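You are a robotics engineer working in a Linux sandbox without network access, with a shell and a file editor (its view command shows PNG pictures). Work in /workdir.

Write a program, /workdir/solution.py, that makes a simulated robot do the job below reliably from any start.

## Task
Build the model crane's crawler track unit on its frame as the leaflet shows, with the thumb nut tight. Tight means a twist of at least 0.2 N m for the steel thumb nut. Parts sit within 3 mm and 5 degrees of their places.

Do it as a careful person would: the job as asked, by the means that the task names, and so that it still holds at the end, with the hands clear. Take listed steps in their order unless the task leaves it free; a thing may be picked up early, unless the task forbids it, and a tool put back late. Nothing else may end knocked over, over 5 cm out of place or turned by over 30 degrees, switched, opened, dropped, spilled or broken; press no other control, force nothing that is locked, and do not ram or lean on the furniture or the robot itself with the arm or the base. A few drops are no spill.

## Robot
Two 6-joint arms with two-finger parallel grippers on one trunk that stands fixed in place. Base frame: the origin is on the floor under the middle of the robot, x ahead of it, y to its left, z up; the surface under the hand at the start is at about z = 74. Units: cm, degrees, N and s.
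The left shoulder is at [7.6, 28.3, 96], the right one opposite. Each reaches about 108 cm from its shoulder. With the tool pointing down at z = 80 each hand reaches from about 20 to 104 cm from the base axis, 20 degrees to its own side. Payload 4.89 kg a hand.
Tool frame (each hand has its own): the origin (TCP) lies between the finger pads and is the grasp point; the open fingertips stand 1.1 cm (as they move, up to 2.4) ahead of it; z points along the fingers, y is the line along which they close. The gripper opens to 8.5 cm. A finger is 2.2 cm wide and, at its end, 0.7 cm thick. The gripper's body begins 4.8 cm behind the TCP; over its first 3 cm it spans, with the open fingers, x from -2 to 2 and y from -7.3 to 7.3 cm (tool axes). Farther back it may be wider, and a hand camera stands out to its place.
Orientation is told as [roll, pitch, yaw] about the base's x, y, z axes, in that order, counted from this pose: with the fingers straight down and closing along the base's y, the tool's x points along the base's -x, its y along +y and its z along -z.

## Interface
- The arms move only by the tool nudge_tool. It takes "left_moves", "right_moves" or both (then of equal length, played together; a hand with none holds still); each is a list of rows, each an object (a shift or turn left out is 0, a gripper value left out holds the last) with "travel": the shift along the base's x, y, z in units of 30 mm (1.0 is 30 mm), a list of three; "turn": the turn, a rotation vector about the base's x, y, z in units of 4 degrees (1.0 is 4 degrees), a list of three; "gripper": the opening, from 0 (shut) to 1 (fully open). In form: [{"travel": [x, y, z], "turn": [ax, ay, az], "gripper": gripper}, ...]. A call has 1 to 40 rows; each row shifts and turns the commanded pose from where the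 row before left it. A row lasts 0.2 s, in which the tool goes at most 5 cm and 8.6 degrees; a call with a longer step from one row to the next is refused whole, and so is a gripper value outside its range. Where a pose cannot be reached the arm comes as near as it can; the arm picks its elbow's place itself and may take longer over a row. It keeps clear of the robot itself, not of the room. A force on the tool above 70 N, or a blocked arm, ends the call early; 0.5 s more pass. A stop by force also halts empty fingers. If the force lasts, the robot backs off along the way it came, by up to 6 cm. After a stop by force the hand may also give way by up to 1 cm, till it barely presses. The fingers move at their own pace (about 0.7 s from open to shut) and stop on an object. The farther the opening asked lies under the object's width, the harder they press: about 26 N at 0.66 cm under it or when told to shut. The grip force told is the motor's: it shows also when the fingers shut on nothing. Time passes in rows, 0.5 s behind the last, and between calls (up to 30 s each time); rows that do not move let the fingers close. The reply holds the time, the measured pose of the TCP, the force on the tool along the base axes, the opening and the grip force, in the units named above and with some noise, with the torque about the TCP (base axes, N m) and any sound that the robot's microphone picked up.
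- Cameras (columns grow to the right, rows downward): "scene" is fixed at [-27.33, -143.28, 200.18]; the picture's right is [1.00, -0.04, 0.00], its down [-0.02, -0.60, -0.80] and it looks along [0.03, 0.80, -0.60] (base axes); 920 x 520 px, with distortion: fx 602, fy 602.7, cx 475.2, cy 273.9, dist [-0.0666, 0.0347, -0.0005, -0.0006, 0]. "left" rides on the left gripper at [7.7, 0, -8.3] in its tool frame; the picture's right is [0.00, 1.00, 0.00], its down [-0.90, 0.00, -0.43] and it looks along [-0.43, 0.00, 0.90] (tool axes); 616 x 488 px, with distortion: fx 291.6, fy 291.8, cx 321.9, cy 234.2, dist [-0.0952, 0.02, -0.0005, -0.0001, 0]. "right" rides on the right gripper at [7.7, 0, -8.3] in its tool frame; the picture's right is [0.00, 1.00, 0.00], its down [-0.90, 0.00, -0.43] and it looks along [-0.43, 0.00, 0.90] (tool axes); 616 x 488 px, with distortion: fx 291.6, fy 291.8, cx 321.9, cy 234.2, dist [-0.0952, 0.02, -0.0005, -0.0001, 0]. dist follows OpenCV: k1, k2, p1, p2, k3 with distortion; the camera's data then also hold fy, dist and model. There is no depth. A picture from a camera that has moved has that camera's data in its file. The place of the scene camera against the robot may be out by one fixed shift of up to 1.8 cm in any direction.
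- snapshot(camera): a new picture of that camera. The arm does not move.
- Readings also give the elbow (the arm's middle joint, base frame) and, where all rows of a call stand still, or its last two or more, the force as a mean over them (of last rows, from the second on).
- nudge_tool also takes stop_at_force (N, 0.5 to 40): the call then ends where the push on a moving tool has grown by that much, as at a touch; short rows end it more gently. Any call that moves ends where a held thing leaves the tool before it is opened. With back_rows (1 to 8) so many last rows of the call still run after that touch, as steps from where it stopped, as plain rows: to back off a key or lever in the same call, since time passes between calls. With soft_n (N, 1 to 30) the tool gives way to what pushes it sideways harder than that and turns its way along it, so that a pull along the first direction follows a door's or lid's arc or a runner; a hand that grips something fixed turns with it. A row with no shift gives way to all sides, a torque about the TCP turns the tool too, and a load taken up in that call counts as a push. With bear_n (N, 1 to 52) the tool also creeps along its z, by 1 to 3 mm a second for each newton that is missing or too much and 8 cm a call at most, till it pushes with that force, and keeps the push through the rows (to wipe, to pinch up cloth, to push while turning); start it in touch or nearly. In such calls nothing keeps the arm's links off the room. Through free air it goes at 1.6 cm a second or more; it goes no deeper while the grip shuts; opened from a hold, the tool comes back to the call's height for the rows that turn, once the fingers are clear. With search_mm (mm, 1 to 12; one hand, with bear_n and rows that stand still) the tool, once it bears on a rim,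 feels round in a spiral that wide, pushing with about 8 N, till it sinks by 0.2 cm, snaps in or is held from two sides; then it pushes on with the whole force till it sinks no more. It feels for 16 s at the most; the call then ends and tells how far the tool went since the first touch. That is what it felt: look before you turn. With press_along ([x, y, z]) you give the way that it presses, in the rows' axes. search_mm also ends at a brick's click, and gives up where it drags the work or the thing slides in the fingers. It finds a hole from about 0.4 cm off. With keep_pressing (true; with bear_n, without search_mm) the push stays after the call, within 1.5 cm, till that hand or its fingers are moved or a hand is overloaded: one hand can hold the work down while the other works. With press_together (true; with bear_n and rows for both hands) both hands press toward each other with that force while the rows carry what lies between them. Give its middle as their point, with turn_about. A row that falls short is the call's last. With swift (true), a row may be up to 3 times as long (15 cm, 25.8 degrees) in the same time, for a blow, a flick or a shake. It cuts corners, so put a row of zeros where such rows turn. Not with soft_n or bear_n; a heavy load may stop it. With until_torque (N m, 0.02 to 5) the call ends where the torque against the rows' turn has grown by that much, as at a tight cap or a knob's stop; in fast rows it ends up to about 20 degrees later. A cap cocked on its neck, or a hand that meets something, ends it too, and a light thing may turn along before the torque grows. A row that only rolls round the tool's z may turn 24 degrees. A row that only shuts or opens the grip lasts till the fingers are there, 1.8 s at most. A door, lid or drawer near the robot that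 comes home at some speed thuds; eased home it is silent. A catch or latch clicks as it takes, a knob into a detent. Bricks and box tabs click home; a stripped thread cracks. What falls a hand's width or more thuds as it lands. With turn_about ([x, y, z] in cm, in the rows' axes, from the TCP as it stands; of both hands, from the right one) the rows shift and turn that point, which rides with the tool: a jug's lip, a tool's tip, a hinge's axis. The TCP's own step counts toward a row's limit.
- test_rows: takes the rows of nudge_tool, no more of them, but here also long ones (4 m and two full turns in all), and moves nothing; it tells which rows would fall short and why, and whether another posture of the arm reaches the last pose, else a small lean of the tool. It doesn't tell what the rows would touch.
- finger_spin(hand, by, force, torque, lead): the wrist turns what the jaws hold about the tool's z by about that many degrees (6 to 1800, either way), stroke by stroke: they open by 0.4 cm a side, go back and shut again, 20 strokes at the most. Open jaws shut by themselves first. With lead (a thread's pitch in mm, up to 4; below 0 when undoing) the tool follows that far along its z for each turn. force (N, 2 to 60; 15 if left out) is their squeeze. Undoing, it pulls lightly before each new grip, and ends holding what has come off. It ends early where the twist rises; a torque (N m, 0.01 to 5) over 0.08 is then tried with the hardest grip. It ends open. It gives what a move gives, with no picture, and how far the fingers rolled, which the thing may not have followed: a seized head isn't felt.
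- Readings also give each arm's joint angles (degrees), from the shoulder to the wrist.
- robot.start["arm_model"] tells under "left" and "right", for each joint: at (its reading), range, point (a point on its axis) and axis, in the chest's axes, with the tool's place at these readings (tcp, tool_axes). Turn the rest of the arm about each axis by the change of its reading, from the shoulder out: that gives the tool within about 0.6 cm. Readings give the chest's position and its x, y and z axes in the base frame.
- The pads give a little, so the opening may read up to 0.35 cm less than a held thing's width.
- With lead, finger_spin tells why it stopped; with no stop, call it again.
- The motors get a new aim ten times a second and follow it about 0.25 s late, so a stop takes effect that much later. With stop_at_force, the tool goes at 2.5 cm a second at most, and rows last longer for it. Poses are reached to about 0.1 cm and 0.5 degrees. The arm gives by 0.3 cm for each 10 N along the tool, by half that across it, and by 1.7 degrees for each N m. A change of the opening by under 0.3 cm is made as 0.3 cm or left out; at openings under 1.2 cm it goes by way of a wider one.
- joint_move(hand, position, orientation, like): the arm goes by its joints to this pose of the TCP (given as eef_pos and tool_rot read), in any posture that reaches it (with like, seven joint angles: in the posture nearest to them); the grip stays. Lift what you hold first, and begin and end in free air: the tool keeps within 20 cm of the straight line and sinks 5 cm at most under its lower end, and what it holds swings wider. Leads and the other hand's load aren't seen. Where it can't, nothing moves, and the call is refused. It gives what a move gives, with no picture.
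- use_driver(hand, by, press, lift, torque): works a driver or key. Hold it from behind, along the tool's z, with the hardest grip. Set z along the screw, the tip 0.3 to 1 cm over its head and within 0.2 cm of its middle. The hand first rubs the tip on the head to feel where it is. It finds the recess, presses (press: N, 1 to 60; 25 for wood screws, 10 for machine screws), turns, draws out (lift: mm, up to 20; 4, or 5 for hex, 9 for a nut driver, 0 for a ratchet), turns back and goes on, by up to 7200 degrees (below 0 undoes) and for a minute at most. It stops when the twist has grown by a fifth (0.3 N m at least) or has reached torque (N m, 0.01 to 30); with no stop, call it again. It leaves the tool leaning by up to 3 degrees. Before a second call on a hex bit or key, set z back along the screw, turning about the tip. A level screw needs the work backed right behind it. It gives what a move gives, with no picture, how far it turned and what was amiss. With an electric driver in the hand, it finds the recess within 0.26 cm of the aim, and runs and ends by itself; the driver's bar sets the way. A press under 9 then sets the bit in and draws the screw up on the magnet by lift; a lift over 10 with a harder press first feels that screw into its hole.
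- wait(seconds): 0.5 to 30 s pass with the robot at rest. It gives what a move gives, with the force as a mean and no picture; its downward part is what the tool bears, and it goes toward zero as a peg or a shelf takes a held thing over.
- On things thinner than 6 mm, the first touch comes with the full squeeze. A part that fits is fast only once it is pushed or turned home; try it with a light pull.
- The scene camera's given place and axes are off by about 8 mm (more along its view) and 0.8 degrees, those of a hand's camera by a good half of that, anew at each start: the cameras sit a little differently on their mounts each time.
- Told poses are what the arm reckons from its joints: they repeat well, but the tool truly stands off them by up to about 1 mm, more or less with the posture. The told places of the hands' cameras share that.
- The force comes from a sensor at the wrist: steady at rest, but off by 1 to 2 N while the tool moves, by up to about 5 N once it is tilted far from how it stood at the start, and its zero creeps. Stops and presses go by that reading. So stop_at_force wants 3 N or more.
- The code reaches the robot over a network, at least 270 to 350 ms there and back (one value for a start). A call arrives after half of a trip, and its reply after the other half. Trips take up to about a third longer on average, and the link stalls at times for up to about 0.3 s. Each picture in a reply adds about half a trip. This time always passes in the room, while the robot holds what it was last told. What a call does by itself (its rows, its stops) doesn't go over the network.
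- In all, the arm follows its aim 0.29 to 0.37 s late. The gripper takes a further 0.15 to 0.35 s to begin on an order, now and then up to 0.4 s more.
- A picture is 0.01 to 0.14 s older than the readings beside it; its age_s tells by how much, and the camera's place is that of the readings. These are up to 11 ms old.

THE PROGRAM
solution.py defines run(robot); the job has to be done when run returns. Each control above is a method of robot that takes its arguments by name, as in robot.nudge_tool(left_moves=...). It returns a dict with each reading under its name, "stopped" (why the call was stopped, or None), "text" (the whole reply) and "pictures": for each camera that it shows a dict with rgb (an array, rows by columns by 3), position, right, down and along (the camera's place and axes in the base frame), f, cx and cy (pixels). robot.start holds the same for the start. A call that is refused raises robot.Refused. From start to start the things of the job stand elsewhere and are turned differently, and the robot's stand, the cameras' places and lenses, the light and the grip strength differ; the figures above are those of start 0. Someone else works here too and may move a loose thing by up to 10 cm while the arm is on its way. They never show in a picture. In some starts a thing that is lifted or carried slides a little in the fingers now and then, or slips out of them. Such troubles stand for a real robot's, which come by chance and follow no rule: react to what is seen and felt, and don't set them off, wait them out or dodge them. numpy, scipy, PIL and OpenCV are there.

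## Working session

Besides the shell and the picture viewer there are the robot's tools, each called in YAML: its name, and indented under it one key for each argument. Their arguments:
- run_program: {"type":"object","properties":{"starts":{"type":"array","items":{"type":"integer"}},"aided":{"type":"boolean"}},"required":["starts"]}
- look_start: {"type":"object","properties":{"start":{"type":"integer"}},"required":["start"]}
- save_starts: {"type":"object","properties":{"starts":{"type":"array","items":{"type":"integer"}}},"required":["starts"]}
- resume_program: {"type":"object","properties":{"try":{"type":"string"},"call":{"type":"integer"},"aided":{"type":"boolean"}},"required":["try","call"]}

Start 0 reads:
t: 0.0
left_eef_pos: [67.81, 35.5, 104.84]
left_tool_rot: [0.0, 0.0, 0.0]
left_wrist_force: [0.0, 0.0, 0.0]
left_wrist_torque: [0.0, 0.0, 0.0]
left_gripper_width: 8.53
left_grasp_force: 0.0
left_joint angles: [-6.5, 16.7, 0.0, 84.5, 101.2, 90.0, -6.5]
left_elbow: [18.19, 42.69, 136.7]
right_eef_pos: [62.88, -25.31, 107.0]
right_tool_rot: [0.0, 0.1, 0.0]
right_wrist_force: [0.0, 0.0, 0.0]
right_wrist_torque: [0.0, 0.0, 0.0]
right_gripper_width: 8.53
right_grasp_force: 0.0
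right_joint angles: [3.3, 12.3, 0.0, 86.9, 99.2, 90.0, 3.3]
right_elbow: [15.02, -40.81, 137.51]
chest position: [0.0, -0.0, 95.99]
chest axes: [[1.0, 0.0, 0.0], [0.0, 1.0, 0.0], [0.0, 0.0, 1.0]]
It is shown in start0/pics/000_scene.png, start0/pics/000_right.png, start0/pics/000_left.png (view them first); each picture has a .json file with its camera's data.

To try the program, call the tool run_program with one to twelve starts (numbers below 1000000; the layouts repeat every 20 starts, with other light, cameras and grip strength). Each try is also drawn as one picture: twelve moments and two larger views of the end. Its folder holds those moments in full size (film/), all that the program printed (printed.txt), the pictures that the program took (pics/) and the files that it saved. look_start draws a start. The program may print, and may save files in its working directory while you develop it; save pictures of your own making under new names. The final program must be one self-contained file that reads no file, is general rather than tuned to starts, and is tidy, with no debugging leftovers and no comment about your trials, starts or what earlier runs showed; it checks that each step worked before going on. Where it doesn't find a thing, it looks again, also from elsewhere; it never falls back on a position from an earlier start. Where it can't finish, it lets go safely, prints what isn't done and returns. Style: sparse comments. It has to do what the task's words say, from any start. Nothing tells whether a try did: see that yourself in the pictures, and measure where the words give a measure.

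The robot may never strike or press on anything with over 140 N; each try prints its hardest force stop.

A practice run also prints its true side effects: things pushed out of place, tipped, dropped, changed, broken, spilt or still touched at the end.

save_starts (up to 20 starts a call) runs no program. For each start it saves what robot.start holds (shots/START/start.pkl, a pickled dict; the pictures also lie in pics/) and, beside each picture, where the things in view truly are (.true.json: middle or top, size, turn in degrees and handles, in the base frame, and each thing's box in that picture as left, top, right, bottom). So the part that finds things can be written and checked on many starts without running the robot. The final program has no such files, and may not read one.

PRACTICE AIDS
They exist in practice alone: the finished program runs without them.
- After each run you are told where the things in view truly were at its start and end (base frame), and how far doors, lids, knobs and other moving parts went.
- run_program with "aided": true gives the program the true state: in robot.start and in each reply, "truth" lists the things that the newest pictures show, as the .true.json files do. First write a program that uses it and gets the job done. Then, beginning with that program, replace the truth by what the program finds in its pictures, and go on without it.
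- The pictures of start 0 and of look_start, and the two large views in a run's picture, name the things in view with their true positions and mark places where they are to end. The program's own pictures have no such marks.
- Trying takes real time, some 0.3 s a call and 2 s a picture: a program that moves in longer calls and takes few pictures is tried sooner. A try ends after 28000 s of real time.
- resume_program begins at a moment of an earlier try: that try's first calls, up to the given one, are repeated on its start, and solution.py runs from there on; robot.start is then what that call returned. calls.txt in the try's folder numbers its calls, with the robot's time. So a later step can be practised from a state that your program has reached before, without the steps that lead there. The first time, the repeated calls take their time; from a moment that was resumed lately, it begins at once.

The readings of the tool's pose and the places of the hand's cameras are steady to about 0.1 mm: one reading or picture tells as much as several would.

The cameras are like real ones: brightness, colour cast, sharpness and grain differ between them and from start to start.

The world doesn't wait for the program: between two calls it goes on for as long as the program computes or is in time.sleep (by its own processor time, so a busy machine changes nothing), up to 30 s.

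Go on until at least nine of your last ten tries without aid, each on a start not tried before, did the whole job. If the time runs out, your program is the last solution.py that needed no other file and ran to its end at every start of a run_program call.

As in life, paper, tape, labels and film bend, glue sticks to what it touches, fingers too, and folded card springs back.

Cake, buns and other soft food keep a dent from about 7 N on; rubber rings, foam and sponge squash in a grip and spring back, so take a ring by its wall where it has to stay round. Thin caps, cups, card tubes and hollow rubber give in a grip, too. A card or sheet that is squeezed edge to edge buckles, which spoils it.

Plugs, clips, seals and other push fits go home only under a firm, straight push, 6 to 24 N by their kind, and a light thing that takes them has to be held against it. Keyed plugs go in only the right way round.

```bash
cd /workdir; ls -laR . | head -50; cat start0/pics/*.json; nproc; free -g; python3 -V
```

```text
.:
total 16
drwxr-xr-x  4 agent agent 4096 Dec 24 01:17 .
drwxr-xr-x 22 root  root  4096 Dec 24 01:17 ..
drwxr-xr-x  2 agent agent 4096 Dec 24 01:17 pics
drwxr-xr-x  3 agent agent 4096 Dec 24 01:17 start0

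./pics:
total 8
drwxr-xr-x 2 agent agent 4096 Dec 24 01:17 .
drwxr-xr-x 4 agent agent 4096 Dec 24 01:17 ..

./start0:
total 12
drwxr-xr-x 3 agent agent 4096 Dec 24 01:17 .
drwxr-xr-x 4 agent agent 4096 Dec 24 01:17 ..
drwxr-xr-x 2 agent agent 4096 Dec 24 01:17 pics

./start0/pics:
total 1472
drwxr-xr-x 2 agent agent   4096 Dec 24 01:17 .
drwxr-xr-x 3 agent agent   4096 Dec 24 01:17 ..
-rw-r--r-- 1 agent agent    272 Jan  1  1970 000_left.json
-rw-r--r-- 1 agent agent 389769 Jan  1  1970 000_left.png
-rw-r--r-- 1 agent agent    274 Jan  1  1970 000_right.json
-rw-r--r-- 1 agent agent 368634 Jan  1  1970 000_right.png
-rw-r--r-- 1 agent agent    279 Jan  1  1970 000_scene.json
-rw-r--r-- 1 agent agent 721972 Jan  1  1970 000_scene.png
{"position": [60.17, 35.45, 113.14], "right": [0.0008, 1.0, -0.0007], "down": [0.9031, -0.0005, 0.4295], "along": [0.4295, -0.001, -0.9031], "f": 291.6, "cx": 321.9, "cy": 234.2, "fy": 291.8, "dist": [-0.0952, 0.02, -0.0005, -0.0001, 0], "model": "radial", "age_s": 0.016}{"position": [55.14, -25.37, 115.33], "right": [0.0003, 1.0, -0.0002], "down": [0.9032, -0.0002, 0.4291], "along": [0.4291, -0.0003, -0.9032], "f": 291.6, "cx": 321.9, "cy": 234.2, "fy": 291.8, "dist": [-0.0952, 0.02, -0.0005, -0.0001, 0], "model": "radial", "age_s": 0.041}{"position": [-27.33, -143.28, 200.18], "right": [0.9994, -0.0352, 0.0], "down": [-0.0212, -0.6021, -0.7981], "along": [0.0281, 0.7976, -0.6025], "f": 602.0, "cx": 475.2, "cy": 273.9, "fy": 602.7, "dist": [-0.0666, 0.0347, -0.0005, -0.0006, 0], "model": "radial", "age_s": 0.022}2
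               total        used        free      shared  buff/cache   available
Mem:               3           0           3           0           0           3
Swap:              0           0           0
Python 3.13.15
```

View /workdir/start0/pics/000_scene.png

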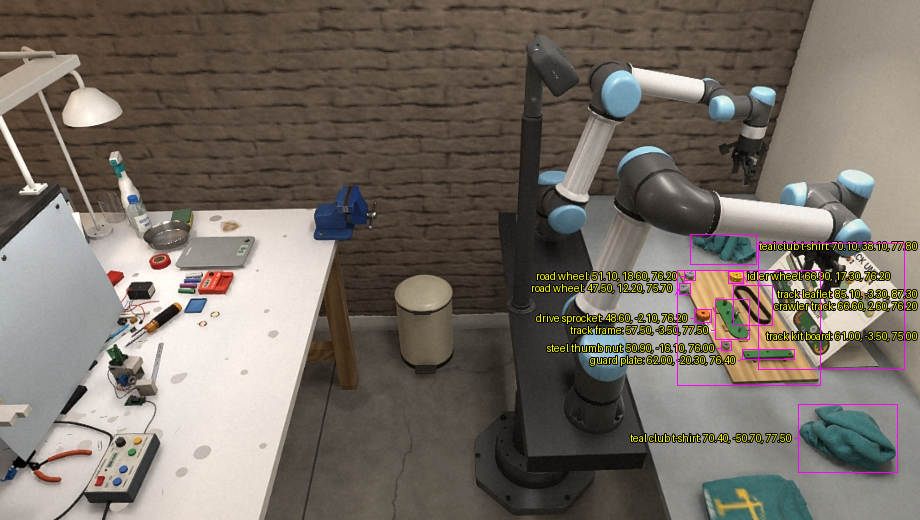

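View /workdir/start0/pics/000_right.png

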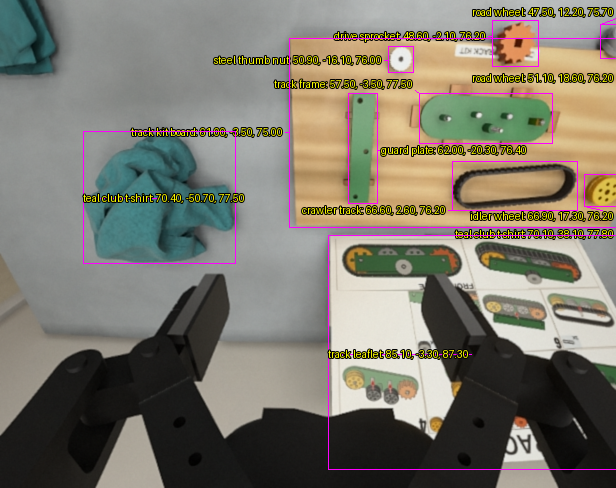

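View /workdir/start0/pics/000_left.png

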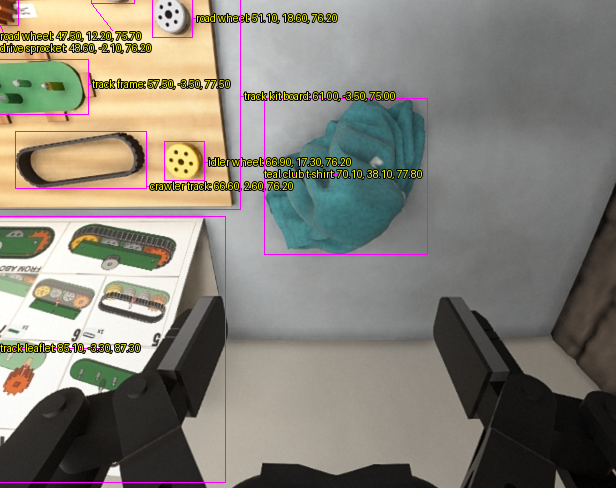

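save_starts:
  starts: [0,1,2,3,4,5,6,7,8,9,10,11,12,13,14,15,16,17,18,19]

```text
shots/0: start.pkl, pics/000_scene.true.json, pics/000_right.true.json, pics/000_left.true.json
shots/1: start.pkl, pics/000_scene.true.json, pics/000_right.true.json, pics/000_left.true.json
shots/2: start.pkl, pics/000_scene.true.json, pics/000_right.true.json, pics/000_left.true.json
shots/3: start.pkl, pics/000_scene.true.json, pics/000_right.true.json, pics/000_left.true.json
shots/4: start.pkl, pics/000_scene.true.json, pics/000_right.true.json, pics/000_left.true.json
shots/5: start.pkl, pics/000_scene.true.json, pics/000_right.true.json, pics/000_left.true.json
shots/6: start.pkl, pics/000_scene.true.json, pics/000_right.true.json, pics/000_left.true.json
shots/7: start.pkl, pics/000_scene.true.json, pics/000_right.true.json, pics/000_left.true.json
shots/8: start.pkl, pics/000_scene.true.json, pics/000_right.true.json, pics/000_left.true.json
shots/9: start.pkl, pics/000_scene.true.json, pics/000_right.true.json, pics/000_left.true.json
shots/10: start.pkl, pics/000_scene.true.json, pics/000_right.true.json, pics/000_left.true.json
shots/11: start.pkl, pics/000_scene.true.json, pics/000_right.true.json, pics/000_left.true.json
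shots/12: start.pkl, pics/000_scene.true.json, pics/000_right.true.json, pics/000_left.true.json
shots/13: start.pkl, pics/000_scene.true.json, pics/000_right.true.json, pics/000_left.true.json
shots/14: start.pkl, pics/000_scene.true.json, pics/000_right.true.json, pics/000_left.true.json
shots/15: start.pkl, pics/000_scene.true.json, pics/000_right.true.json, pics/000_left.true.json
shots/16: start.pkl, pics/000_scene.true.json, pics/000_right.true.json, pics/000_left.true.json
shots/17: start.pkl, pics/000_scene.true.json, pics/000_right.true.json, pics/000_left.true.json
shots/18: start.pkl, pics/000_scene.true.json, pics/000_right.true.json, pics/000_left.true.json
shots/19: start.pkl, pics/000_scene.true.json, pics/000_right.true.json, pics/000_left.true.json
```

```bash
cd /workdir; ls shots/0 shots/0/pics; cat shots/0/pics/000_scene.true.json; echo; python3 -c "
import pickle
d=pickle.load(open('shots/0/start.pkl','rb'))
for k,v in d.items():
    if k=='pictures':
        for c,p in v.items(): print(c,{a:(b if a!='rgb' else b.shape) for a,b in p.items()})
    else: print(k,':',v)
"; pip list 2>/dev/null
```

```text
shots/0:
pics
start.pkl

shots/0/pics:
000_left.json
000_left.png
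000_left.true.json
000_right.json
000_right.png
000_right.true.json
000_scene.json
000_scene.png
000_scene.true.json
{"time_s": 0.0, "things": [{"name": "drive sprocket", "centre": [48.6, -2.1, 76.2], "size": [4.4, 4.4, 1.8], "yaw": -91.0, "tilt": 0, "foot_top_z": [75.3, 77.2], "box": [694, 309, 711, 322]}, {"name": "idler wheel", "centre": [66.9, 17.3, 76.2], "size": [4.4, 4.4, 1.8], "yaw": -41.0, "tilt": 0, "foot_top_z": [75.3, 77.1], "box": [728, 271, 743, 283]}, {"name": "road wheel", "centre": [51.1, 18.6, 76.2], "size": [3.4, 3.4, 1.8], "yaw": -17.0, "tilt": 0, "foot_top_z": [75.3, 77.1], "box": [684, 270, 695, 280]}, {"name": "road wheel", "centre": [47.5, 12.2, 75.7], "size": [3.4, 3.4, 1.8], "yaw": 127.0, "tilt": 40, "foot_top_z": [73.4, 77.9], "box": [679, 283, 690, 294]}, {"name": "crawler track", "centre": [66.6, 2.6, 76.2], "size": [18.0, 5.4, 1.8], "yaw": -84.0, "tilt": 0, "foot_top_z": [75.3, 77.1], "box": [733, 285, 772, 325]}, {"name": "guard plate", "centre": [62.0, -20.3, 76.4], "size": [14.4, 2.8, 0.8], "yaw": 0.0, "tilt": 0, "foot_top_z": [76.0, 76.8], "box": [742, 349, 794, 359]}, {"name": "steel thumb nut", "centre": [50.9, -16.1, 76.0], "size": [2.6, 2.6, 1.4], "yaw": 119.0, "tilt": 0, "foot_top_z": [75.3, 76.7], "box": [721, 341, 731, 350]}, {"name": "teal club t-shirt", "centre": [70.1, 38.1, 77.8], "corners": [[59.9, 45.2, 74.7], [72.3, 27.1, 75.1], [80.0, 30.9, 74.9], [67.7, 47.8, 74.7]], "top_z": 87.7, "own_corners": [[61.9, 39.4, 74.2], [71.1, 40.8, 74.1], [72.0, 28.1, 74.1], [64.5, 45.7, 74.1]], "lies_open": 0.16, "neck": [79.1, 32.2, 74.1], "box": [690, 234, 756, 264]}, {"name": "track frame", "centre": [57.5, -3.5, 77.5], "size": [18.2, 5.6, 4.4], "yaw": -90.0, "tilt": 0, "foot_top_z": [75.3, 79.7], "box": [715, 299, 749, 339]}, {"name":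 "track kit board", "centre": [61.0, -3.5, 75.0], "size": [52.0, 25.0, 2.0], "yaw": -90.0, "tilt": 0, "foot_top_z": [74.0, 76.0], "box": [677, 270, 820, 385]}, {"name": "track leaflet", "centre": [85.1, -3.3, 87.3], "size": [42.0, 19.3, 26.5], "yaw": -90.0, "tilt": 0, "foot_top_z": [74.0, 100.5], "box": [758, 243, 904, 369]}, {"name": "teal club t-shirt", "centre": [70.4, -50.7, 77.5], "corners": [[59.7, -47.6, 74.2], [72.8, -59.8, 78.5], [79.3, -49.1, 75.1], [73.3, -39.2, 75.1]], "top_z": 83.1, "own_corners": [[73.0, -55.0, 74.1], [69.3, -51.0, 74.1], [72.9, -39.7, 74.1], [73.8, -47.7, 74.1]], "lies_open": 0.16, "neck": [72.3, -48.3, 80.6], "box": [798, 404, 897, 472]}]}
stopped : None
text : t: 0.0
left_eef_pos: [67.81, 35.5, 104.84]
left_tool_rot: [0.0, 0.0, 0.0]
left_wrist_force: [0.0, 0.0, 0.0]
left_wrist_torque: [0.0, 0.0, 0.0]
left_gripper_width: 8.53
left_grasp_force: 0.0
left_joint angles: [-6.5, 16.7, 0.0, 84.5, 101.2, 90.0, -6.5]
left_elbow: [18.19, 42.69, 136.7]
right_eef_pos: [62.88, -25.31, 107.0]
right_tool_rot: [0.0, 0.1, 0.0]
right_wrist_force: [0.0, 0.0, 0.0]
right_wrist_torque: [0.0, 0.0, 0.0]
right_gripper_width: 8.53
right_grasp_force: 0.0
right_joint angles: [3.3, 12.3, 0.0, 86.9, 99.2, 90.0, 3.3]
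right_elbow: [15.02, -40.81, 137.51]
chest position: [0.0, -0.0, 95.99]
chest axes: [[1.0, 0.0, 0.0], [0.0, 1.0, 0.0], [0.0, 0.0, 1.0]]
t : 0.0
left_eef_pos : [67.81, 35.5, 104.84]
left_tool_rot : [0.0, 0.0, 0.0]
left_wrist_force : [0.0, 0.0, 0.0]
left_wrist_torque : [0.0, 0.0, 0.0]
left_gripper_width : 8.53
left_grasp_force : 0.0
left_joint angles : [-6.5, 16.7, 0.0, 84.5, 101.2, 90.0, -6.5]
left_elbow : [18.19, 42.69, 136.7]
right_eef_pos : [62.88, -25.31, 107.0]
right_tool_rot : [0.0, 0.1, 0.0]
right_wrist_force : [0.0, 0.0, 0.0]
right_wrist_torque : [0.0, 0.0, 0.0]
right_gripper_width : 8.53
right_grasp_force : 0.0
right_joint angles : [3.3, 12.3, 0.0, 86.9, 99.2, 90.0, 3.3]
right_elbow : [15.02, -40.81, 137.51]
chest position : [0.0, -0.0, 95.99]
chest axes : [[1.0, 0.0, 0.0], [0.0, 1.0, 0.0], [0.0, 0.0, 1.0]]
scene {'position': array([ -27.33, -143.28,  200.18]), 'right': array([ 0.9994, -0.0352,  0.    ]), 'down': array([-0.0212, -0.6021, -0.7981]), 'along': array([ 0.0281,  0.7976, -0.6025]), 'f': 602.0, 'cx': 475.2, 'cy': 273.9, 'fy': 602.7, 'dist': array([-0.0666,  0.0347, -0.0005, -0.0006,  0.    ]), 'model': 'radial', 'age_s': 0.022, 'rgb': (520, 920, 3)}
right {'position': array([ 55.14, -25.37, 115.33]), 'right': array([ 3.e-04,  1.e+00, -2.e-04]), 'down': array([ 9.032e-01, -2.000e-04,  4.291e-01]), 'along': array([ 4.291e-01, -3.000e-04, -9.032e-01]), 'f': 291.6, 'cx': 321.9, 'cy': 234.2, 'fy': 291.8, 'dist': array([-0.0952,  0.02  , -0.0005, -0.0001,  0.    ]), 'model': 'radial', 'age_s': 0.041, 'rgb': (488, 616, 3)}
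left {'position': array([ 60.17,  35.45, 113.14]), 'right': array([ 8.e-04,  1.e+00, -7.e-04]), 'down': array([ 9.031e-01, -5.000e-04,  4.295e-01]), 'along': array([ 0.4295, -0.001 , -0.9031]), 'f': 291.6, 'cx': 321.9, 'cy': 234.2, 'fy': 291.8, 'dist': array([-0.0952,  0.02  , -0.0005, -0.0001,  0.    ]), 'model': 'radial', 'age_s': 0.016, 'rgb': (488, 616, 3)}
arm_model : {'left': {'at': [-6.45, 16.75, 0.0, 84.48, 101.2, 89.99, -6.46], 'range': [[-170.0, 170.0], [-95.0, 112.0], [0.0, 0.0], [2.0, 164.0], [-66.0, 273.0], [-170.0, 170.0], [-175.0, 175.0]], 'point': [[6.0, 42.0, 0.0], [7.55, 28.29, 0.0], [7.55, 28.29, 0.0], [18.25, 42.68, 40.7], [56.45, 47.0, 33.06], [57.88, 34.38, 33.06], [67.81, 35.5, 23.06]], 'axis': [[0.0, 0.0, -1.0], [-0.1124, 0.9937, 0.0], [0.0, 0.0, 0.0], [-0.1124, 0.9937, 0.0], [0.1124, -0.9937, 0.0], [0.9937, 0.1124, -0.0004], [0.0004, 0.0002, 1.0]], 'slides': [False, False, False, False, False, False, False], 'tcp': [67.81, 35.5, 8.85], 'tool_axes': [[-1.0, 0.0001, 0.0004], [0.0001, 1.0, -0.0002], [-0.0004, -0.0002, -1.0]]}, 'right': {'at': [3.28, 12.32, 0.0, 86.92, 99.18, 90.0, 3.27], 'range': [[-170.0, 170.0], [-95.0, 112.0], [0.0, 0.0], [2.0, 164.0], [-66.0, 273.0], [-170.0, 170.0], [-175.0, 175.0]], 'point': [[6.0, -42.0, 0.0], [5.21, -28.22, 0.0], [5.21, -28.22, 0.0], [15.02, -40.78, 41.52], [53.64, -38.57, 35.23], [52.92, -25.89, 35.23], [62.89, -25.31, 25.22]], 'axis': [[0.0, 0.0, 1.0], [-0.0573, 0.9984, 0.0], [0.0, 0.0, 0.0], [-0.0573, 0.9984, 0.0], [0.0573, -0.9984, 0.0], [-0.9984, -0.0573, 0.001], [-0.001, 0.0, -1.0]], 'slides': [False, False, False, False, False, False, False], 'tcp': [62.88, -25.31, 11.01], 'tool_axes': [[-1.0, -0.0002, 0.001], [-0.0002, 1.0, 0.0], [-0.001, 0.0, -1.0]]}}
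```

```bash
cd /workdir; python3 -c "
import json,pickle
for s in range(20):
    T={}
    print('---',s)
    d=pickle.load(open(f'shots/{s}/start.pkl','rb'))
    print(d['left_eef_pos'],d['right_eef_pos'],d['left_tool_rot'],d['right_tool_rot'],d['chest position'],d['pictures']['scene']['position'],d['pictures']['left']['f'],d['pictures']['left']['rgb'].shape)
    seen=set()
    for c in ['scene','left','right']:
        for t in json.load(open(f'shots/{s}/pics/000_{c}.true.json'))['things']:
            k=(t['name'],tuple(t.get('centre',[])))
            if k in seen: continue
            seen.add(k)
            print('  ',t['name'],t.get('centre'),t.get('size'),t.get('yaw'),t.get('tilt'),t.get('foot_top_z'),[k for k in t if k not in ('name','centre','size','yaw','tilt','foot_top_z','box')] or '')
" > truth_all.txt; head -100 truth_all.txt | cut -c1-170; python3 -c "import cv2,scipy,numpy;print(cv2.__version__,scipy.__version__,numpy.__version__)"; python3 -c "import torch"; python3 -c "import matplotlib"; python3 -c "import mujoco"; which gcc g++ cc
```

```text
--- 0
[67.81, 35.5, 104.84] [62.88, -25.31, 107.0] [0.0, 0.0, 0.0] [0.0, 0.1, 0.0] [0.0, -0.0, 95.99] [ -27.33 -143.28  200.18] 291.6 (488, 616, 3)
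   drive sprocket [48.6, -2.1, 76.2] [4.4, 4.4, 1.8] -91.0 0 [75.3, 77.2] 
   idler wheel [66.9, 17.3, 76.2] [4.4, 4.4, 1.8] -41.0 0 [75.3, 77.1] 
   road wheel [51.1, 18.6, 76.2] [3.4, 3.4, 1.8] -17.0 0 [75.3, 77.1] 
   road wheel [47.5, 12.2, 75.7] [3.4, 3.4, 1.8] 127.0 40 [73.4, 77.9] 
   crawler track [66.6, 2.6, 76.2] [18.0, 5.4, 1.8] -84.0 0 [75.3, 77.1] 
   guard plate [62.0, -20.3, 76.4] [14.4, 2.8, 0.8] 0.0 0 [76.0, 76.8] 
   steel thumb nut [50.9, -16.1, 76.0] [2.6, 2.6, 1.4] 119.0 0 [75.3, 76.7] 
   teal club t-shirt [70.1, 38.1, 77.8] None None None None ['corners', 'top_z', 'own_corners', 'lies_open', 'neck']
   track frame [57.5, -3.5, 77.5] [18.2, 5.6, 4.4] -90.0 0 [75.3, 79.7] 
   track kit board [61.0, -3.5, 75.0] [52.0, 25.0, 2.0] -90.0 0 [74.0, 76.0] 
   track leaflet [85.1, -3.3, 87.3] [42.0, 19.3, 26.5] -90.0 0 [74.0, 100.5] 
   teal club t-shirt [70.4, -50.7, 77.5] None None None None ['corners', 'top_z', 'own_corners', 'lies_open', 'neck']
--- 1
[57.5, 36.11, 99.36] [53.31, -17.35, 100.1] [0.1, 0.1, -0.1] [0.0, 0.0, 0.0] [-0.0, -0.0, 96.01] [ -35.7  -167.62  134.48] 291.6 (488, 616, 3)
   drive sprocket [52.6, 9.7, 75.8] [4.4, 4.4, 1.8] 111.0 31 [73.6, 78.1] 
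   idler wheel [71.0, 25.3, 76.2] [4.4, 4.4, 1.8] 16.0 0 [75.3, 77.1] 
   road wheel [61.4, 32.3, 76.2] [3.4, 3.4, 1.8] 78.0 0 [75.3, 77.2] 
   road wheel [52.4, 31.7, 75.6] [3.4, 3.4, 1.8] -19.0 38 [73.7, 77.6] 
   crawler track [73.0, 6.5, 76.2] [18.0, 5.4, 1.8] -90.0 0 [75.3, 77.1] 
   guard plate [67.0, -10.3, 76.4] [14.4, 2.8, 0.8] 0.0 0 [76.0, 76.8] 
   steel thumb nut [55.0, -0.8, 76.0] [2.6, 2.6, 1.4] 29.0 0 [75.3, 76.7] 
   teal club t-shirt [75.1, 48.1, 77.8] None None None None ['corners', 'top_z', 'own_corners', 'lies_open', 'neck']
   track frame [62.5, 6.5, 77.5] [18.2, 5.6, 4.4] -90.0 0 [75.3, 79.7] 
   track kit board [66.0, 6.5, 75.0] [52.0, 25.0, 2.0] -90.0 0 [74.0, 76.0] 
   teal club t-shirt [75.4, -40.7, 77.5] None None None None ['corners', 'top_z', 'own_corners', 'lies_open', 'neck']
--- 2
[60.51, 40.12, 106.95] [54.34, -13.81, 102.22] [0.0, 0.0, 0.0] [0.0, 0.0, 0.0] [-0.01, -0.0, 96.0] [ -30.91 -125.13  141.61] 291.6 (488, 616, 3)
   drive sprocket [52.2, 36.0, 76.2] [4.4, 4.4, 1.8] 68.0 0 [75.3, 77.1] 
   idler wheel [74.5, -1.4, 75.8] [4.4, 4.4, 1.8] 103.0 30 [73.7, 77.9] 
   road wheel [46.6, 18.3, 75.6] [3.4, 3.4, 1.8] 91.0 90 [73.2, 78.0] 
   road wheel [47.3, 7.5, 75.6] [3.4, 3.4, 1.8] -15.0 35 [73.7, 77.5] 
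   crawler track [68.0, 11.5, 76.2] [18.0, 5.4, 1.8] -90.0 0 [75.3, 77.1] 
   guard plate [62.0, -5.3, 76.4] [14.4, 2.8, 0.8] 0.0 0 [76.0, 76.8] 
   steel thumb nut [55.0, -11.7, 76.0] [2.6, 2.6, 1.4] -90.0 0 [75.3, 76.7] 
   teal club t-shirt [70.1, 53.1, 77.8] None None None None ['corners', 'top_z', 'own_corners', 'lies_open', 'neck']
   teal club t-shirt [70.4, -35.7, 77.5] None None None None ['corners', 'top_z', 'own_corners', 'lies_open', 'neck']
   track frame [57.5, 11.5, 77.5] [18.2, 5.6, 4.4] -90.0 0 [75.3, 79.7] 
   track kit board [61.0, 11.5, 75.0] [52.0, 25.0, 2.0] -90.0 0 [74.0, 76.0] 
--- 3
[52.28, 20.17, 108.05] [61.89, -26.95, 103.94] [0.0, 0.0, 0.0] [0.0, 0.0, 0.0] [0.01, -0.01, 96.01] [   3.4  -126.36  225.02] 291.6 (488, 616, 3)
   drive sprocket [62.2, -13.2, 75.7] [4.4, 4.4, 1.8] 84.0 26 [73.8, 77.6] 
   idler wheel [86.0, 12.5, 76.2] [4.4, 4.4, 1.8] -5.0 0 [75.3, 77.1] 
   road wheel [62.6, 21.1, 75.7] [3.4, 3.4, 1.8] 69.0 44 [73.5, 78.0] 
   road wheel [66.4, -4.8, 76.2] [3.4, 3.4, 1.8] -179.0 0 [75.3, 77.1] 
   crawler track [83.0, -3.5, 76.2] [18.0, 5.4, 1.8] -90.0 0 [75.3, 77.1] 
   guard plate [77.0, -20.3, 76.4] [14.4, 2.8, 0.8] 0.0 0 [76.0, 76.8] 
   steel thumb nut [64.4, -24.2, 76.0] [2.6, 2.6, 1.4] -89.0 0 [75.3, 76.7] 
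   track frame [72.5, -3.5, 77.5] [18.2, 5.6, 4.4] -90.0 0 [75.3, 79.7] 
   track kit board [76.0, -3.5, 75.0] [52.0, 25.0, 2.0] -90.0 0 [74.0, 76.0] 
   teal club t-shirt [85.4, -50.7, 77.5] None None None None ['corners', 'top_z', 'own_corners', 'lies_open', 'neck']
--- 4
[53.24, 17.55, 99.32] [60.39, -34.84, 104.53] [0.0, 0.0, 0.1] [0.0, 0.0, 0.1] [-0.0, 0.01, 96.0] [ -67.01 -145.96  192.09] 291.6 (488, 616, 3)
   drive sprocket [47.1, 10.4, 75.7] [4.4, 4.4, 1.8] 87.0 25 [73.9, 77.5] 
   idler wheel [66.5, 10.3, 76.2] [4.4, 4.4, 1.8] -50.0 0 [75.3, 77.1] 
   road wheel [46.4, -9.7, 75.6] [3.4, 3.4, 1.8] -89.0 90 [73.2, 78.0] 
   road wheel [54.6, 21.9, 76.2] [3.4, 3.4, 1.8] 59.0 0 [75.3, 77.1] 
   crawler track [68.0, -3.5, 76.2] [18.0, 5.4, 1.8] -90.0 0 [75.3, 77.1] 
   guard plate [62.0, -20.3, 76.4] [14.4, 2.8, 0.8] 0.0 0 [76.0, 76.8] 
   steel thumb nut [52.6, -24.6, 76.0] [2.6, 2.6, 1.4] 69.0 0 [75.3, 76.7] 
   track frame [57.5, -3.5, 77.5] [18.2, 5.6, 4.4] -90.0 0 [75.3, 79.7] 
   teal club t-shirt [70.4, -50.6, 77.5] None None None None ['corners', 'top_z', 'own_corners', 'lies_open', 'neck']
   track kit board [61.0, -3.5, 75.0] [52.0, 25.0, 2.0] -90.0 0 [74.0, 76.0] 
   teal club t-shirt [70.1, 38.2, 77.8] None None None None ['corners', 'top_z', 'own_corners', 'lies_open', 'neck']
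   track leaflet [86.0, -5.9, 87.3] [42.0, 19.3, 26.5] -88.0 0 [74.0, 100.5] 
--- 5
[61.16, 38.63, 105.8] [60.54, -10.12, 102.97] [0.0, 0.0, 0.0] [0.0, 0.0, 0.0] [-0.01, -0.01, 96.0] [ -22.3  -137.    200.88] 291.6 (488, 616, 3)
   drive sprocket [47.6, 16.9, 75.8] [4.4, 4.4, 1.8] -176.0 32 [73.9, 77.8] 
   idler wheel [63.2, 21.9, 76.2] [4.4, 4.4, 1.8] 46.0 0 [75.3, 77.1] 
   road wheel [64.1, 29.3, 76.2] [3.4, 3.4, 1.8] -109.0 0 [75.3, 77.1] 
   road wheel [54.6, 19.2, 76.2] [3.4, 3.4, 1.8] 54.0 0 [75.3, 77.1] 
   crawler track [68.0, 6.5, 76.2] [18.0, 5.4, 1.8] -90.0 0 [75.3, 77.1] 
   guard plate [62.0, -10.3, 76.4] [14.4, 2.8, 0.8] 0.0 0 [76.0, 76.8] 
   steel thumb nut [48.8, 0.3, 76.0] [2.6, 2.6, 1.4] -58.0 0 [75.3, 76.7] 
   teal club t-shirt [70.1, 48.1, 77.8] None None None None ['corners', 'top_z', 'own_corners', 'lies_open', 'neck']
   track frame [57.5, 6.5, 77.5] [18.2, 5.6, 4.4] -90.0 0 [75.3, 79.7] 
   track kit board [61.0, 6.5, 75.0] [52.0, 25.0, 2.0] -90.0 0 [74.0, 76.0] 
   track leaflet [87.7, -3.8, 87.3] [42.0, 19.3, 26.5] -92.0 0 [74.0, 100.5] 
   teal club t-shirt [70.4, -40.7, 77.5] None None None None ['corners', 'top_z', 'own_corners', 'lies_open', 'neck']
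--- 6
[53.98, 31.24, 106.65] [62.71, -15.05, 107.78] [0.0, 0.0, 0.0] [0.0, 0.0, 0.0] [0.01, 0.01, 95.99] [ -25.44 -138.05  206.69] 291.6 (488, 616, 3)
   drive sprocket [52.4, 25.2, 75.8] [4.4, 4.4, 1.8] -12.0 30 [73.8, 77.8] 
   idler wheel [70.5, 15.0, 76.2] [4.4, 4.4, 1.8] -16.0 0 [75.3, 77.1] 
   road wheel [69.6, 25.7, 76.2] [3.4, 3.4, 1.8] -78.0 0 [75.3, 77.1] 
   road wheel [54.7, 11.5, 76.2] [3.4, 3.4, 1.8] -169.0 0 [75.3, 77.1] 
   crawler track [73.0, 1.5, 76.2] [18.0, 5.4, 1.8] -90.0 0 [75.3, 77.1] 
   guard plate [67.0, -15.3, 76.4] [14.4, 2.8, 0.8] 0.0 0 [76.0, 76.8] 
   steel thumb nut [54.7, 2.1, 76.0] [2.6, 2.6, 1.4] 52.0 0 [75.3, 76.7] 
   track frame [62.5, 1.5, 77.5] [18.2, 5.6, 4.4] -90.0 0 [75.3, 79.7] 
   track kit board [66.0, 1.5, 75.0] [52.0, 25.0, 2.0] -90.0 0 [74.0, 76.0] 
   teal club t-shirt [75.1, 43.1, 77.8] None None None None ['corners', 'top_z', 'own_corners', 'lies_open', 'neck']
   track leaflet [91.4, 7.6, 87.3] [42.0, 19.3, 26.5] -93.0 0 [74.0, 100.5] 
   teal club t-shirt [75.4, -45.7, 77.5] None None None None ['corners', 'top_z', 'own_corners', 'lies_open', 'neck']
--- 7
[60.01, 26.6, 100.96] [53.87, -32.59, 109.72] [0.0, 0.0, 0.1] [-0.1, -0.1, 0.2] [-0.01, 0.02, 96.0] [ -71.7  -138.42  194.19] 291.6 (488, 616, 3)
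   drive sprocket [60.6, -18.2, 76.2] [4.4, 4.4, 1.8] 178.0 0 [75.3, 77.1] 
   idler wheel [72.0, 12.0, 76.2] [4.4, 4.4, 1.8] -90.0 0 [75.3, 77.1] 
   road wheel [59.5, 13.9, 76.2] [3.4, 3.4, 1.8] -46.0 0 [75.3, 77.1] 
   road wheel [76.2, 18.6, 76.2] [3.4, 3.4, 1.8] 77.0 0 [75.3, 77.1] 
4.12.0 1.16.1 2.3.5Traceback (most recent call last):
  File "<string>", line 1, in <module>
    import torch
ModuleNotFoundError: No module named 'torch'
Traceback (most recent call last):
  File "<string>", line 1, in <module>
    import matplotlib
ModuleNotFoundError: No module named 'matplotlib'
which: no gcc in (/usr/local/sbin:/usr/local/bin:/usr/sbin:/usr/bin:/sbin:/bin)
which: no g++ in (/usr/local/sbin:/usr/local/bin:/usr/sbin:/usr/bin:/sbin:/bin)
which: no cc in (/usr/local/sbin:/usr/local/bin:/usr/sbin:/usr/bin:/sbin:/bin)
```

```bash
cd /workdir; cat > truthlist.py <<'E'
import json,pickle,sys
def things(s):
    seen={}
    for c in ['scene','left','right']:
        for t in json.load(open(f'shots/{s}/pics/000_{c}.true.json'))['things']:
            seen[(t['name'],tuple(t.get('centre',[])))]=t
    return list(seen.values())
if __name__=='__main__':
  for s in map(int,sys.argv[1:]):
    T=things(s)
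    f=[t for t in T if t['name']=='track frame'][0]
    fc=f['centre']
    o=f"{s}: F{fc[:2]} y{f['yaw']:.0f} {f['size']}|"
    for t in T:
        n={'drive sprocket':'S','idler wheel':'I','road wheel':'R','crawler track':'T','guard plate':'G','steel thumb nut':'N','track leaflet':'L'}.get(t['name'])
        if n: o+=f" {n}({t['centre'][0]-fc[0]:.1f},{t['centre'][1]-fc[1]:.1f}"+(f",y{t['yaw']:.0f}" if n in 'TGL' else '')+(f",t{t['tilt']}" if t['tilt'] else '')+")"
        elif t['name'] not in ('track frame','track kit board','teal club t-shirt'): o+=' '+t['name']
    print(o)
E
python3 truthlist.py $(seq 0 19)
```

```text
0: F[57.5, -3.5] y-90 [18.2, 5.6, 4.4]| S(-8.9,1.4) I(9.4,20.8) R(-6.4,22.1) R(-10.0,15.7,t40) T(9.1,6.1,y-84) G(4.5,-16.8,y0) N(-6.6,-12.6) L(27.6,0.2,y-90)
1: F[62.5, 6.5] y-90 [18.2, 5.6, 4.4]| S(-9.9,3.2,t31) I(8.5,18.8) R(-1.1,25.8) R(-10.1,25.2,t38) T(10.5,0.0,y-90) G(4.5,-16.8,y0) N(-7.5,-7.3)
2: F[57.5, 11.5] y-90 [18.2, 5.6, 4.4]| S(-5.3,24.5) I(17.0,-12.9,t30) R(-10.9,6.8,t90) R(-10.2,-4.0,t35) T(10.5,0.0,y-90) G(4.5,-16.8,y0) N(-2.5,-23.2)
3: F[72.5, -3.5] y-90 [18.2, 5.6, 4.4]| S(-10.3,-9.7,t26) I(13.5,16.0) R(-9.9,24.6,t44) R(-6.1,-1.3) T(10.5,0.0,y-90) G(4.5,-16.8,y0) N(-8.1,-20.7)
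4: F[57.5, -3.5] y-90 [18.2, 5.6, 4.4]| S(-10.4,13.9,t25) I(9.0,13.8) R(-11.1,-6.2,t90) R(-2.9,25.4) T(10.5,0.0,y-90) G(4.5,-16.8,y0) N(-4.9,-21.1) L(28.5,-2.4,y-88)
5: F[57.5, 6.5] y-90 [18.2, 5.6, 4.4]| S(-9.9,10.4,t32) I(5.7,15.4) R(6.6,22.8) R(-2.9,12.7) T(10.5,0.0,y-90) G(4.5,-16.8,y0) N(-8.7,-6.2) L(30.2,-10.3,y-92)
6: F[62.5, 1.5] y-90 [18.2, 5.6, 4.4]| S(-10.1,23.7,t30) I(8.0,13.5) R(7.1,24.2) R(-7.8,10.0) T(10.5,0.0,y-90) G(4.5,-16.8,y0) N(-7.8,0.6) L(28.9,6.1,y-93)
7: F[67.5, -3.5] y-90 [18.2, 5.6, 4.4]| S(-6.9,-14.7) I(4.5,15.5) R(-8.0,17.4) R(8.7,22.1) T(10.5,0.0,y-90) G(4.5,-16.8,y0) N(-6.7,-5.8)
8: F[62.5, -8.5] y-90 [18.2, 5.6, 4.4]| S(-10.0,-1.4,t30) I(0.2,13.4) R(11.7,23.5) R(-0.7,22.5) T(13.4,3.0,y-80) G(4.5,-16.8,y0) N(-6.3,9.1) L(29.6,-2.0,y-91)
9: F[62.5, 6.5] y-90 [18.2, 5.6, 4.4]| S(-1.5,13.7) I(7.3,-7.5) R(-6.7,-2.6) R(-0.9,25.0) T(11.5,14.5,y-89) G(4.5,-16.8,y0) N(-10.4,-9.9,t90) L(29.6,-8.2,y-90)
10: F[57.5, 1.5] y-90 [18.2, 5.6, 4.4]| S(-9.9,6.1,t33) I(10.9,17.3) R(-8.5,24.8) R(-8.7,19.4) T(8.8,1.5,y89) G(4.5,-16.8,y0) N(-10.0,-23.4,t44) L(29.6,2.7,y-92)
11: F[62.5, 6.5] y-90 [18.2, 5.6, 4.4]| S(-10.6,16.8,t23) I(13.9,20.4) R(-10.1,24.8,t36) R(-2.6,25.2) T(10.5,0.0,y-90) G(4.5,-16.8,y0) N(-8.8,1.1) L(28.6,0.2,y-91)
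12: F[62.5, -3.5] y-90 [18.2, 5.6, 4.4]| S(-7.9,14.5) I(10.7,19.3) R(-10.1,23.1,t36) R(2.0,25.9) T(10.5,0.0,y-90) G(4.5,-16.8,y0) N(-5.5,-18.6)
13: F[67.5, -8.5] y-90 [18.2, 5.6, 4.4]| S(-10.2,-6.5,t27) I(14.1,15.1) R(-4.5,25.8) R(-2.8,15.8) T(10.5,0.0,y-90) G(4.5,-16.8,y0) N(-5.9,7.7) L(28.7,2.2,y-92)
14: F[72.5, 1.5] y-90 [18.2, 5.6, 4.4]| S(-7.8,16.5) I(7.4,14.4) R(0.6,22.2) R(-6.2,10.8) T(10.5,0.0,y-90) G(4.5,-16.8,y0) N(-5.7,-24.1)
15: F[67.5, 11.5] y-90 [18.2, 5.6, 4.4]| S(-3.3,22.6) I(11.0,20.3) R(-10.0,-6.6,t42) R(-10.1,13.5,t36) T(10.5,0.0,y-90) G(4.5,-16.8,y0) N(-8.1,-15.1)
16: F[57.5, -3.5] y-90 [18.2, 5.6, 4.4]| S(-7.4,-2.8) I(10.8,19.1) R(-1.7,17.8) R(10.0,25.2) T(10.5,0.0,y-90) G(4.5,-16.8,y0) N(-6.9,-13.2) L(29.0,1.6,y-87)
17: F[72.5, -8.5] y-90 [18.2, 5.6, 4.4]| S(-10.1,8.7,t29) I(3.8,18.5) R(-8.9,22.6) R(11.4,22.3) T(10.5,0.0,y-90) G(4.5,-16.8,y0) N(-10.6,-13.5)
18: F[57.5, 1.5] y-90 [18.2, 5.6, 4.4]| S(-0.9,17.1) I(10.4,16.7) R(-10.1,13.2,t38) R(-8.4,23.3) T(12.4,-3.1,y-91) G(4.5,-16.8,y0) N(-10.0,-4.8,t52) L(28.1,-5.9,y-93)
19: F[57.5, 6.5] y-90 [18.2, 5.6, 4.4]| S(-7.2,14.8) I(5.5,19.0) R(-1.1,18.7) R(-4.8,25.3) T(10.5,0.0,y-90) G(4.5,-16.8,y0) N(-10.1,-25.0,t33) L(27.4,6.5,y-90)
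```

```bash
cd /workdir; python3 -c "
from PIL import Image
W=Image.new('RGB',(616*3,488*2))
for i,(s,c) in enumerate([(1,'right'),(2,'right'),(3,'left'),(4,'left'),(7,'left'),(9,'left')]):
    W.paste(Image.open(f'shots/{s}/pics/000_{c}.png'),((i%3)*616,(i//3)*488))
W.save('m.png')"
```

```text
(no output)
```

View /workdir/m.png

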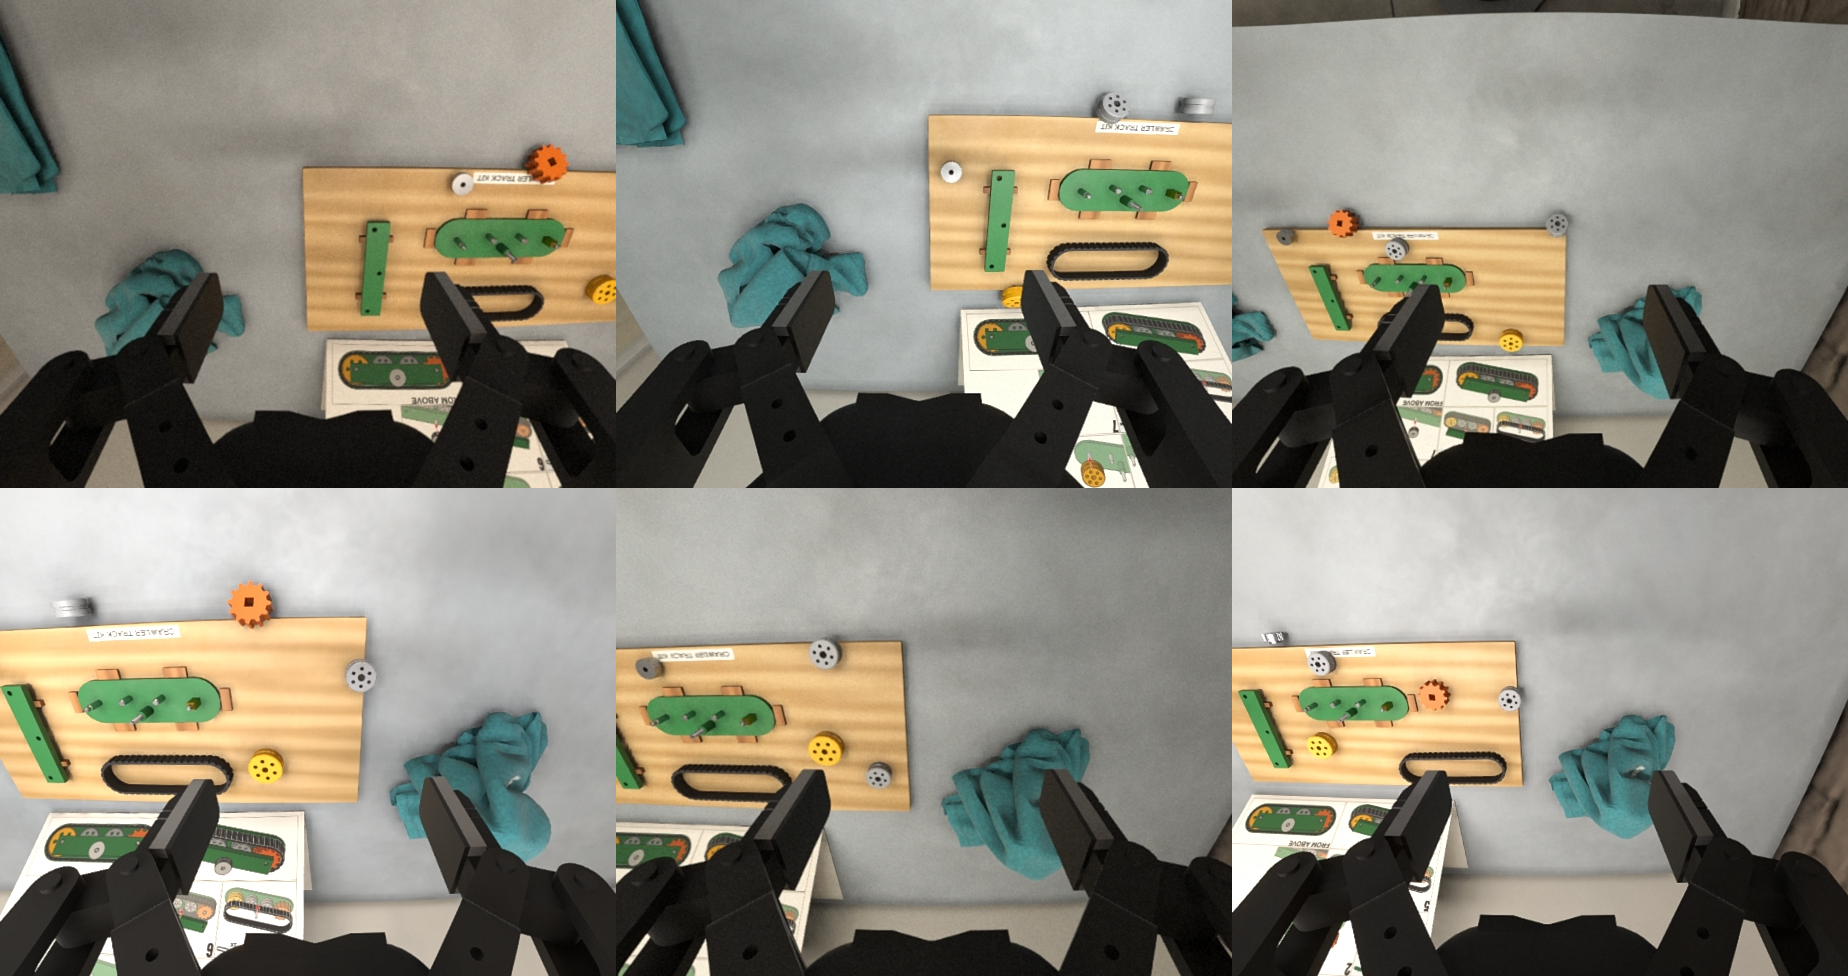

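```bash
cd /workdir; cat > base.py <<'E'
import numpy as np, cv2, pickle
from scipy.spatial.transform import Rotation as Rot
R0 = np.diag([-1.0, 1.0, -1.0])
def rpy(r,p,y): return Rot.from_euler('xyz',[r,p,y],degrees=True).as_matrix() @ R0
class Rig:
    def __init__(s, robot):
        s.robot=robot; s.r=robot.start; s.n=0
    def pose(s,h):
        return np.array(s.r[h+'_eef_pos'],float), rpy(*s.r[h+'_tool_rot'])
    def rows(s,h,p,R=None,g=None,step=4.0,turn=7.0,hold=0):
        p0,Ra=s.pose(h)
        d=np.array(p,float)-p0
        w=np.zeros(3) if R is None else np.degrees(Rot.from_matrix(R@Ra.T).as_rotvec())
        n=int(max(1,np.ceil(np.linalg.norm(d)/step),np.ceil(np.linalg.norm(w)/turn)))
        rows=[dict(travel=list(map(float,d/n/3)),turn=list(map(float,w/n/4))) for _ in range(n)]
        if g is not None: rows[0]['gripper']=g
        return rows+[dict(travel=[0,0,0])]*hold
    def go(s,h,p,R=None,g=None,step=4.0,turn=7.0,hold=0,**k):
        rows=s.rows(h,p,R,g,step,turn,hold)
        for i in range(0,len(rows),40):
            s.r=s.robot.nudge_tool(**{h+'_moves':rows[i:i+40]},**k)
        r=s.r
        print('go',h,np.round(p,2),'->',r[h+'_eef_pos'],r[h+'_tool_rot'],'F',r[h+'_wrist_force'],'w',r[h+'_gripper_width'],'t',r['t'],r['stopped'],list(r.get('pictures',{})))
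        return r
    def snap(s,h,name):
        r=s.robot.snapshot(camera=h)
        pickle.dump((r['pictures'][h],{k:v for k,v in r.items() if k!='pictures'}),open(name+'.pkl','wb'))
        return r
E
cat base.py > solution.py; cat >> solution.py <<'E'
def run(robot):
    g=Rig(robot)
    print([a for a in dir(robot) if not a.startswith('_')])
    h='right'
    def cam(c,R):
        return g.go(h,np.array(c)-R@np.array([7.7,0,-8.3]),R)
    R=rpy(0,-25,0)
    r=cam([58,-3.5,104],R); print(r['text']); print(r.keys())
    r=g.snap(h,'l0'); print(r['text']); print(r.keys())
    R=rpy(0,-45,0)
    i=1
    for x,z in [(68,101),(65,92)]:
        for y in [-14,-3.5,7]:
            cam([x,y,z],R); g.snap(h,f'l{i}'); i+=1
    g.go(h,[57.5,-3.5,95],rpy(0,0,0))
    g.go(h,[60,-3.5,84],rpy(0,0,0)); g.snap(h,'f0')
    g.go(h,[60,-8.5,83],rpy(0,0,0)); g.snap(h,'f1')
    g.go(h,[60,2.5,83],rpy(0,0,0)); g.snap(h,'f2')
    g.go(h,[63,-20,82],rpy(0,0,0)); g.snap(h,'g0')
    g.go(h,[54,-16,80],rpy(0,0,0)); g.snap(h,'n0')
    g.go(h,[54,-16,86],rpy(0,0,0))
    g.go(h,[69,2.6,86],rpy(0,0,0))
    g.go(h,[69,2.6,82],rpy(0,0,0)); g.snap(h,'t0')
    g.go(h,[69,2.6,86],rpy(0,0,0))
    g.go(h,[51,-2,86],rpy(0,0,0))
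    g.go(h,[51,-2,81],rpy(0,0,0)); g.snap(h,'s0')
    g.go(h,[52,15,81],rpy(0,0,0)); g.snap(h,'r0')
    g.go(h,[69,17,81],rpy(0,0,0)); g.snap(h,'i0')
    g.go(h,[60,0,100],rpy(0,0,0))
E
```

```text
(no output)
```

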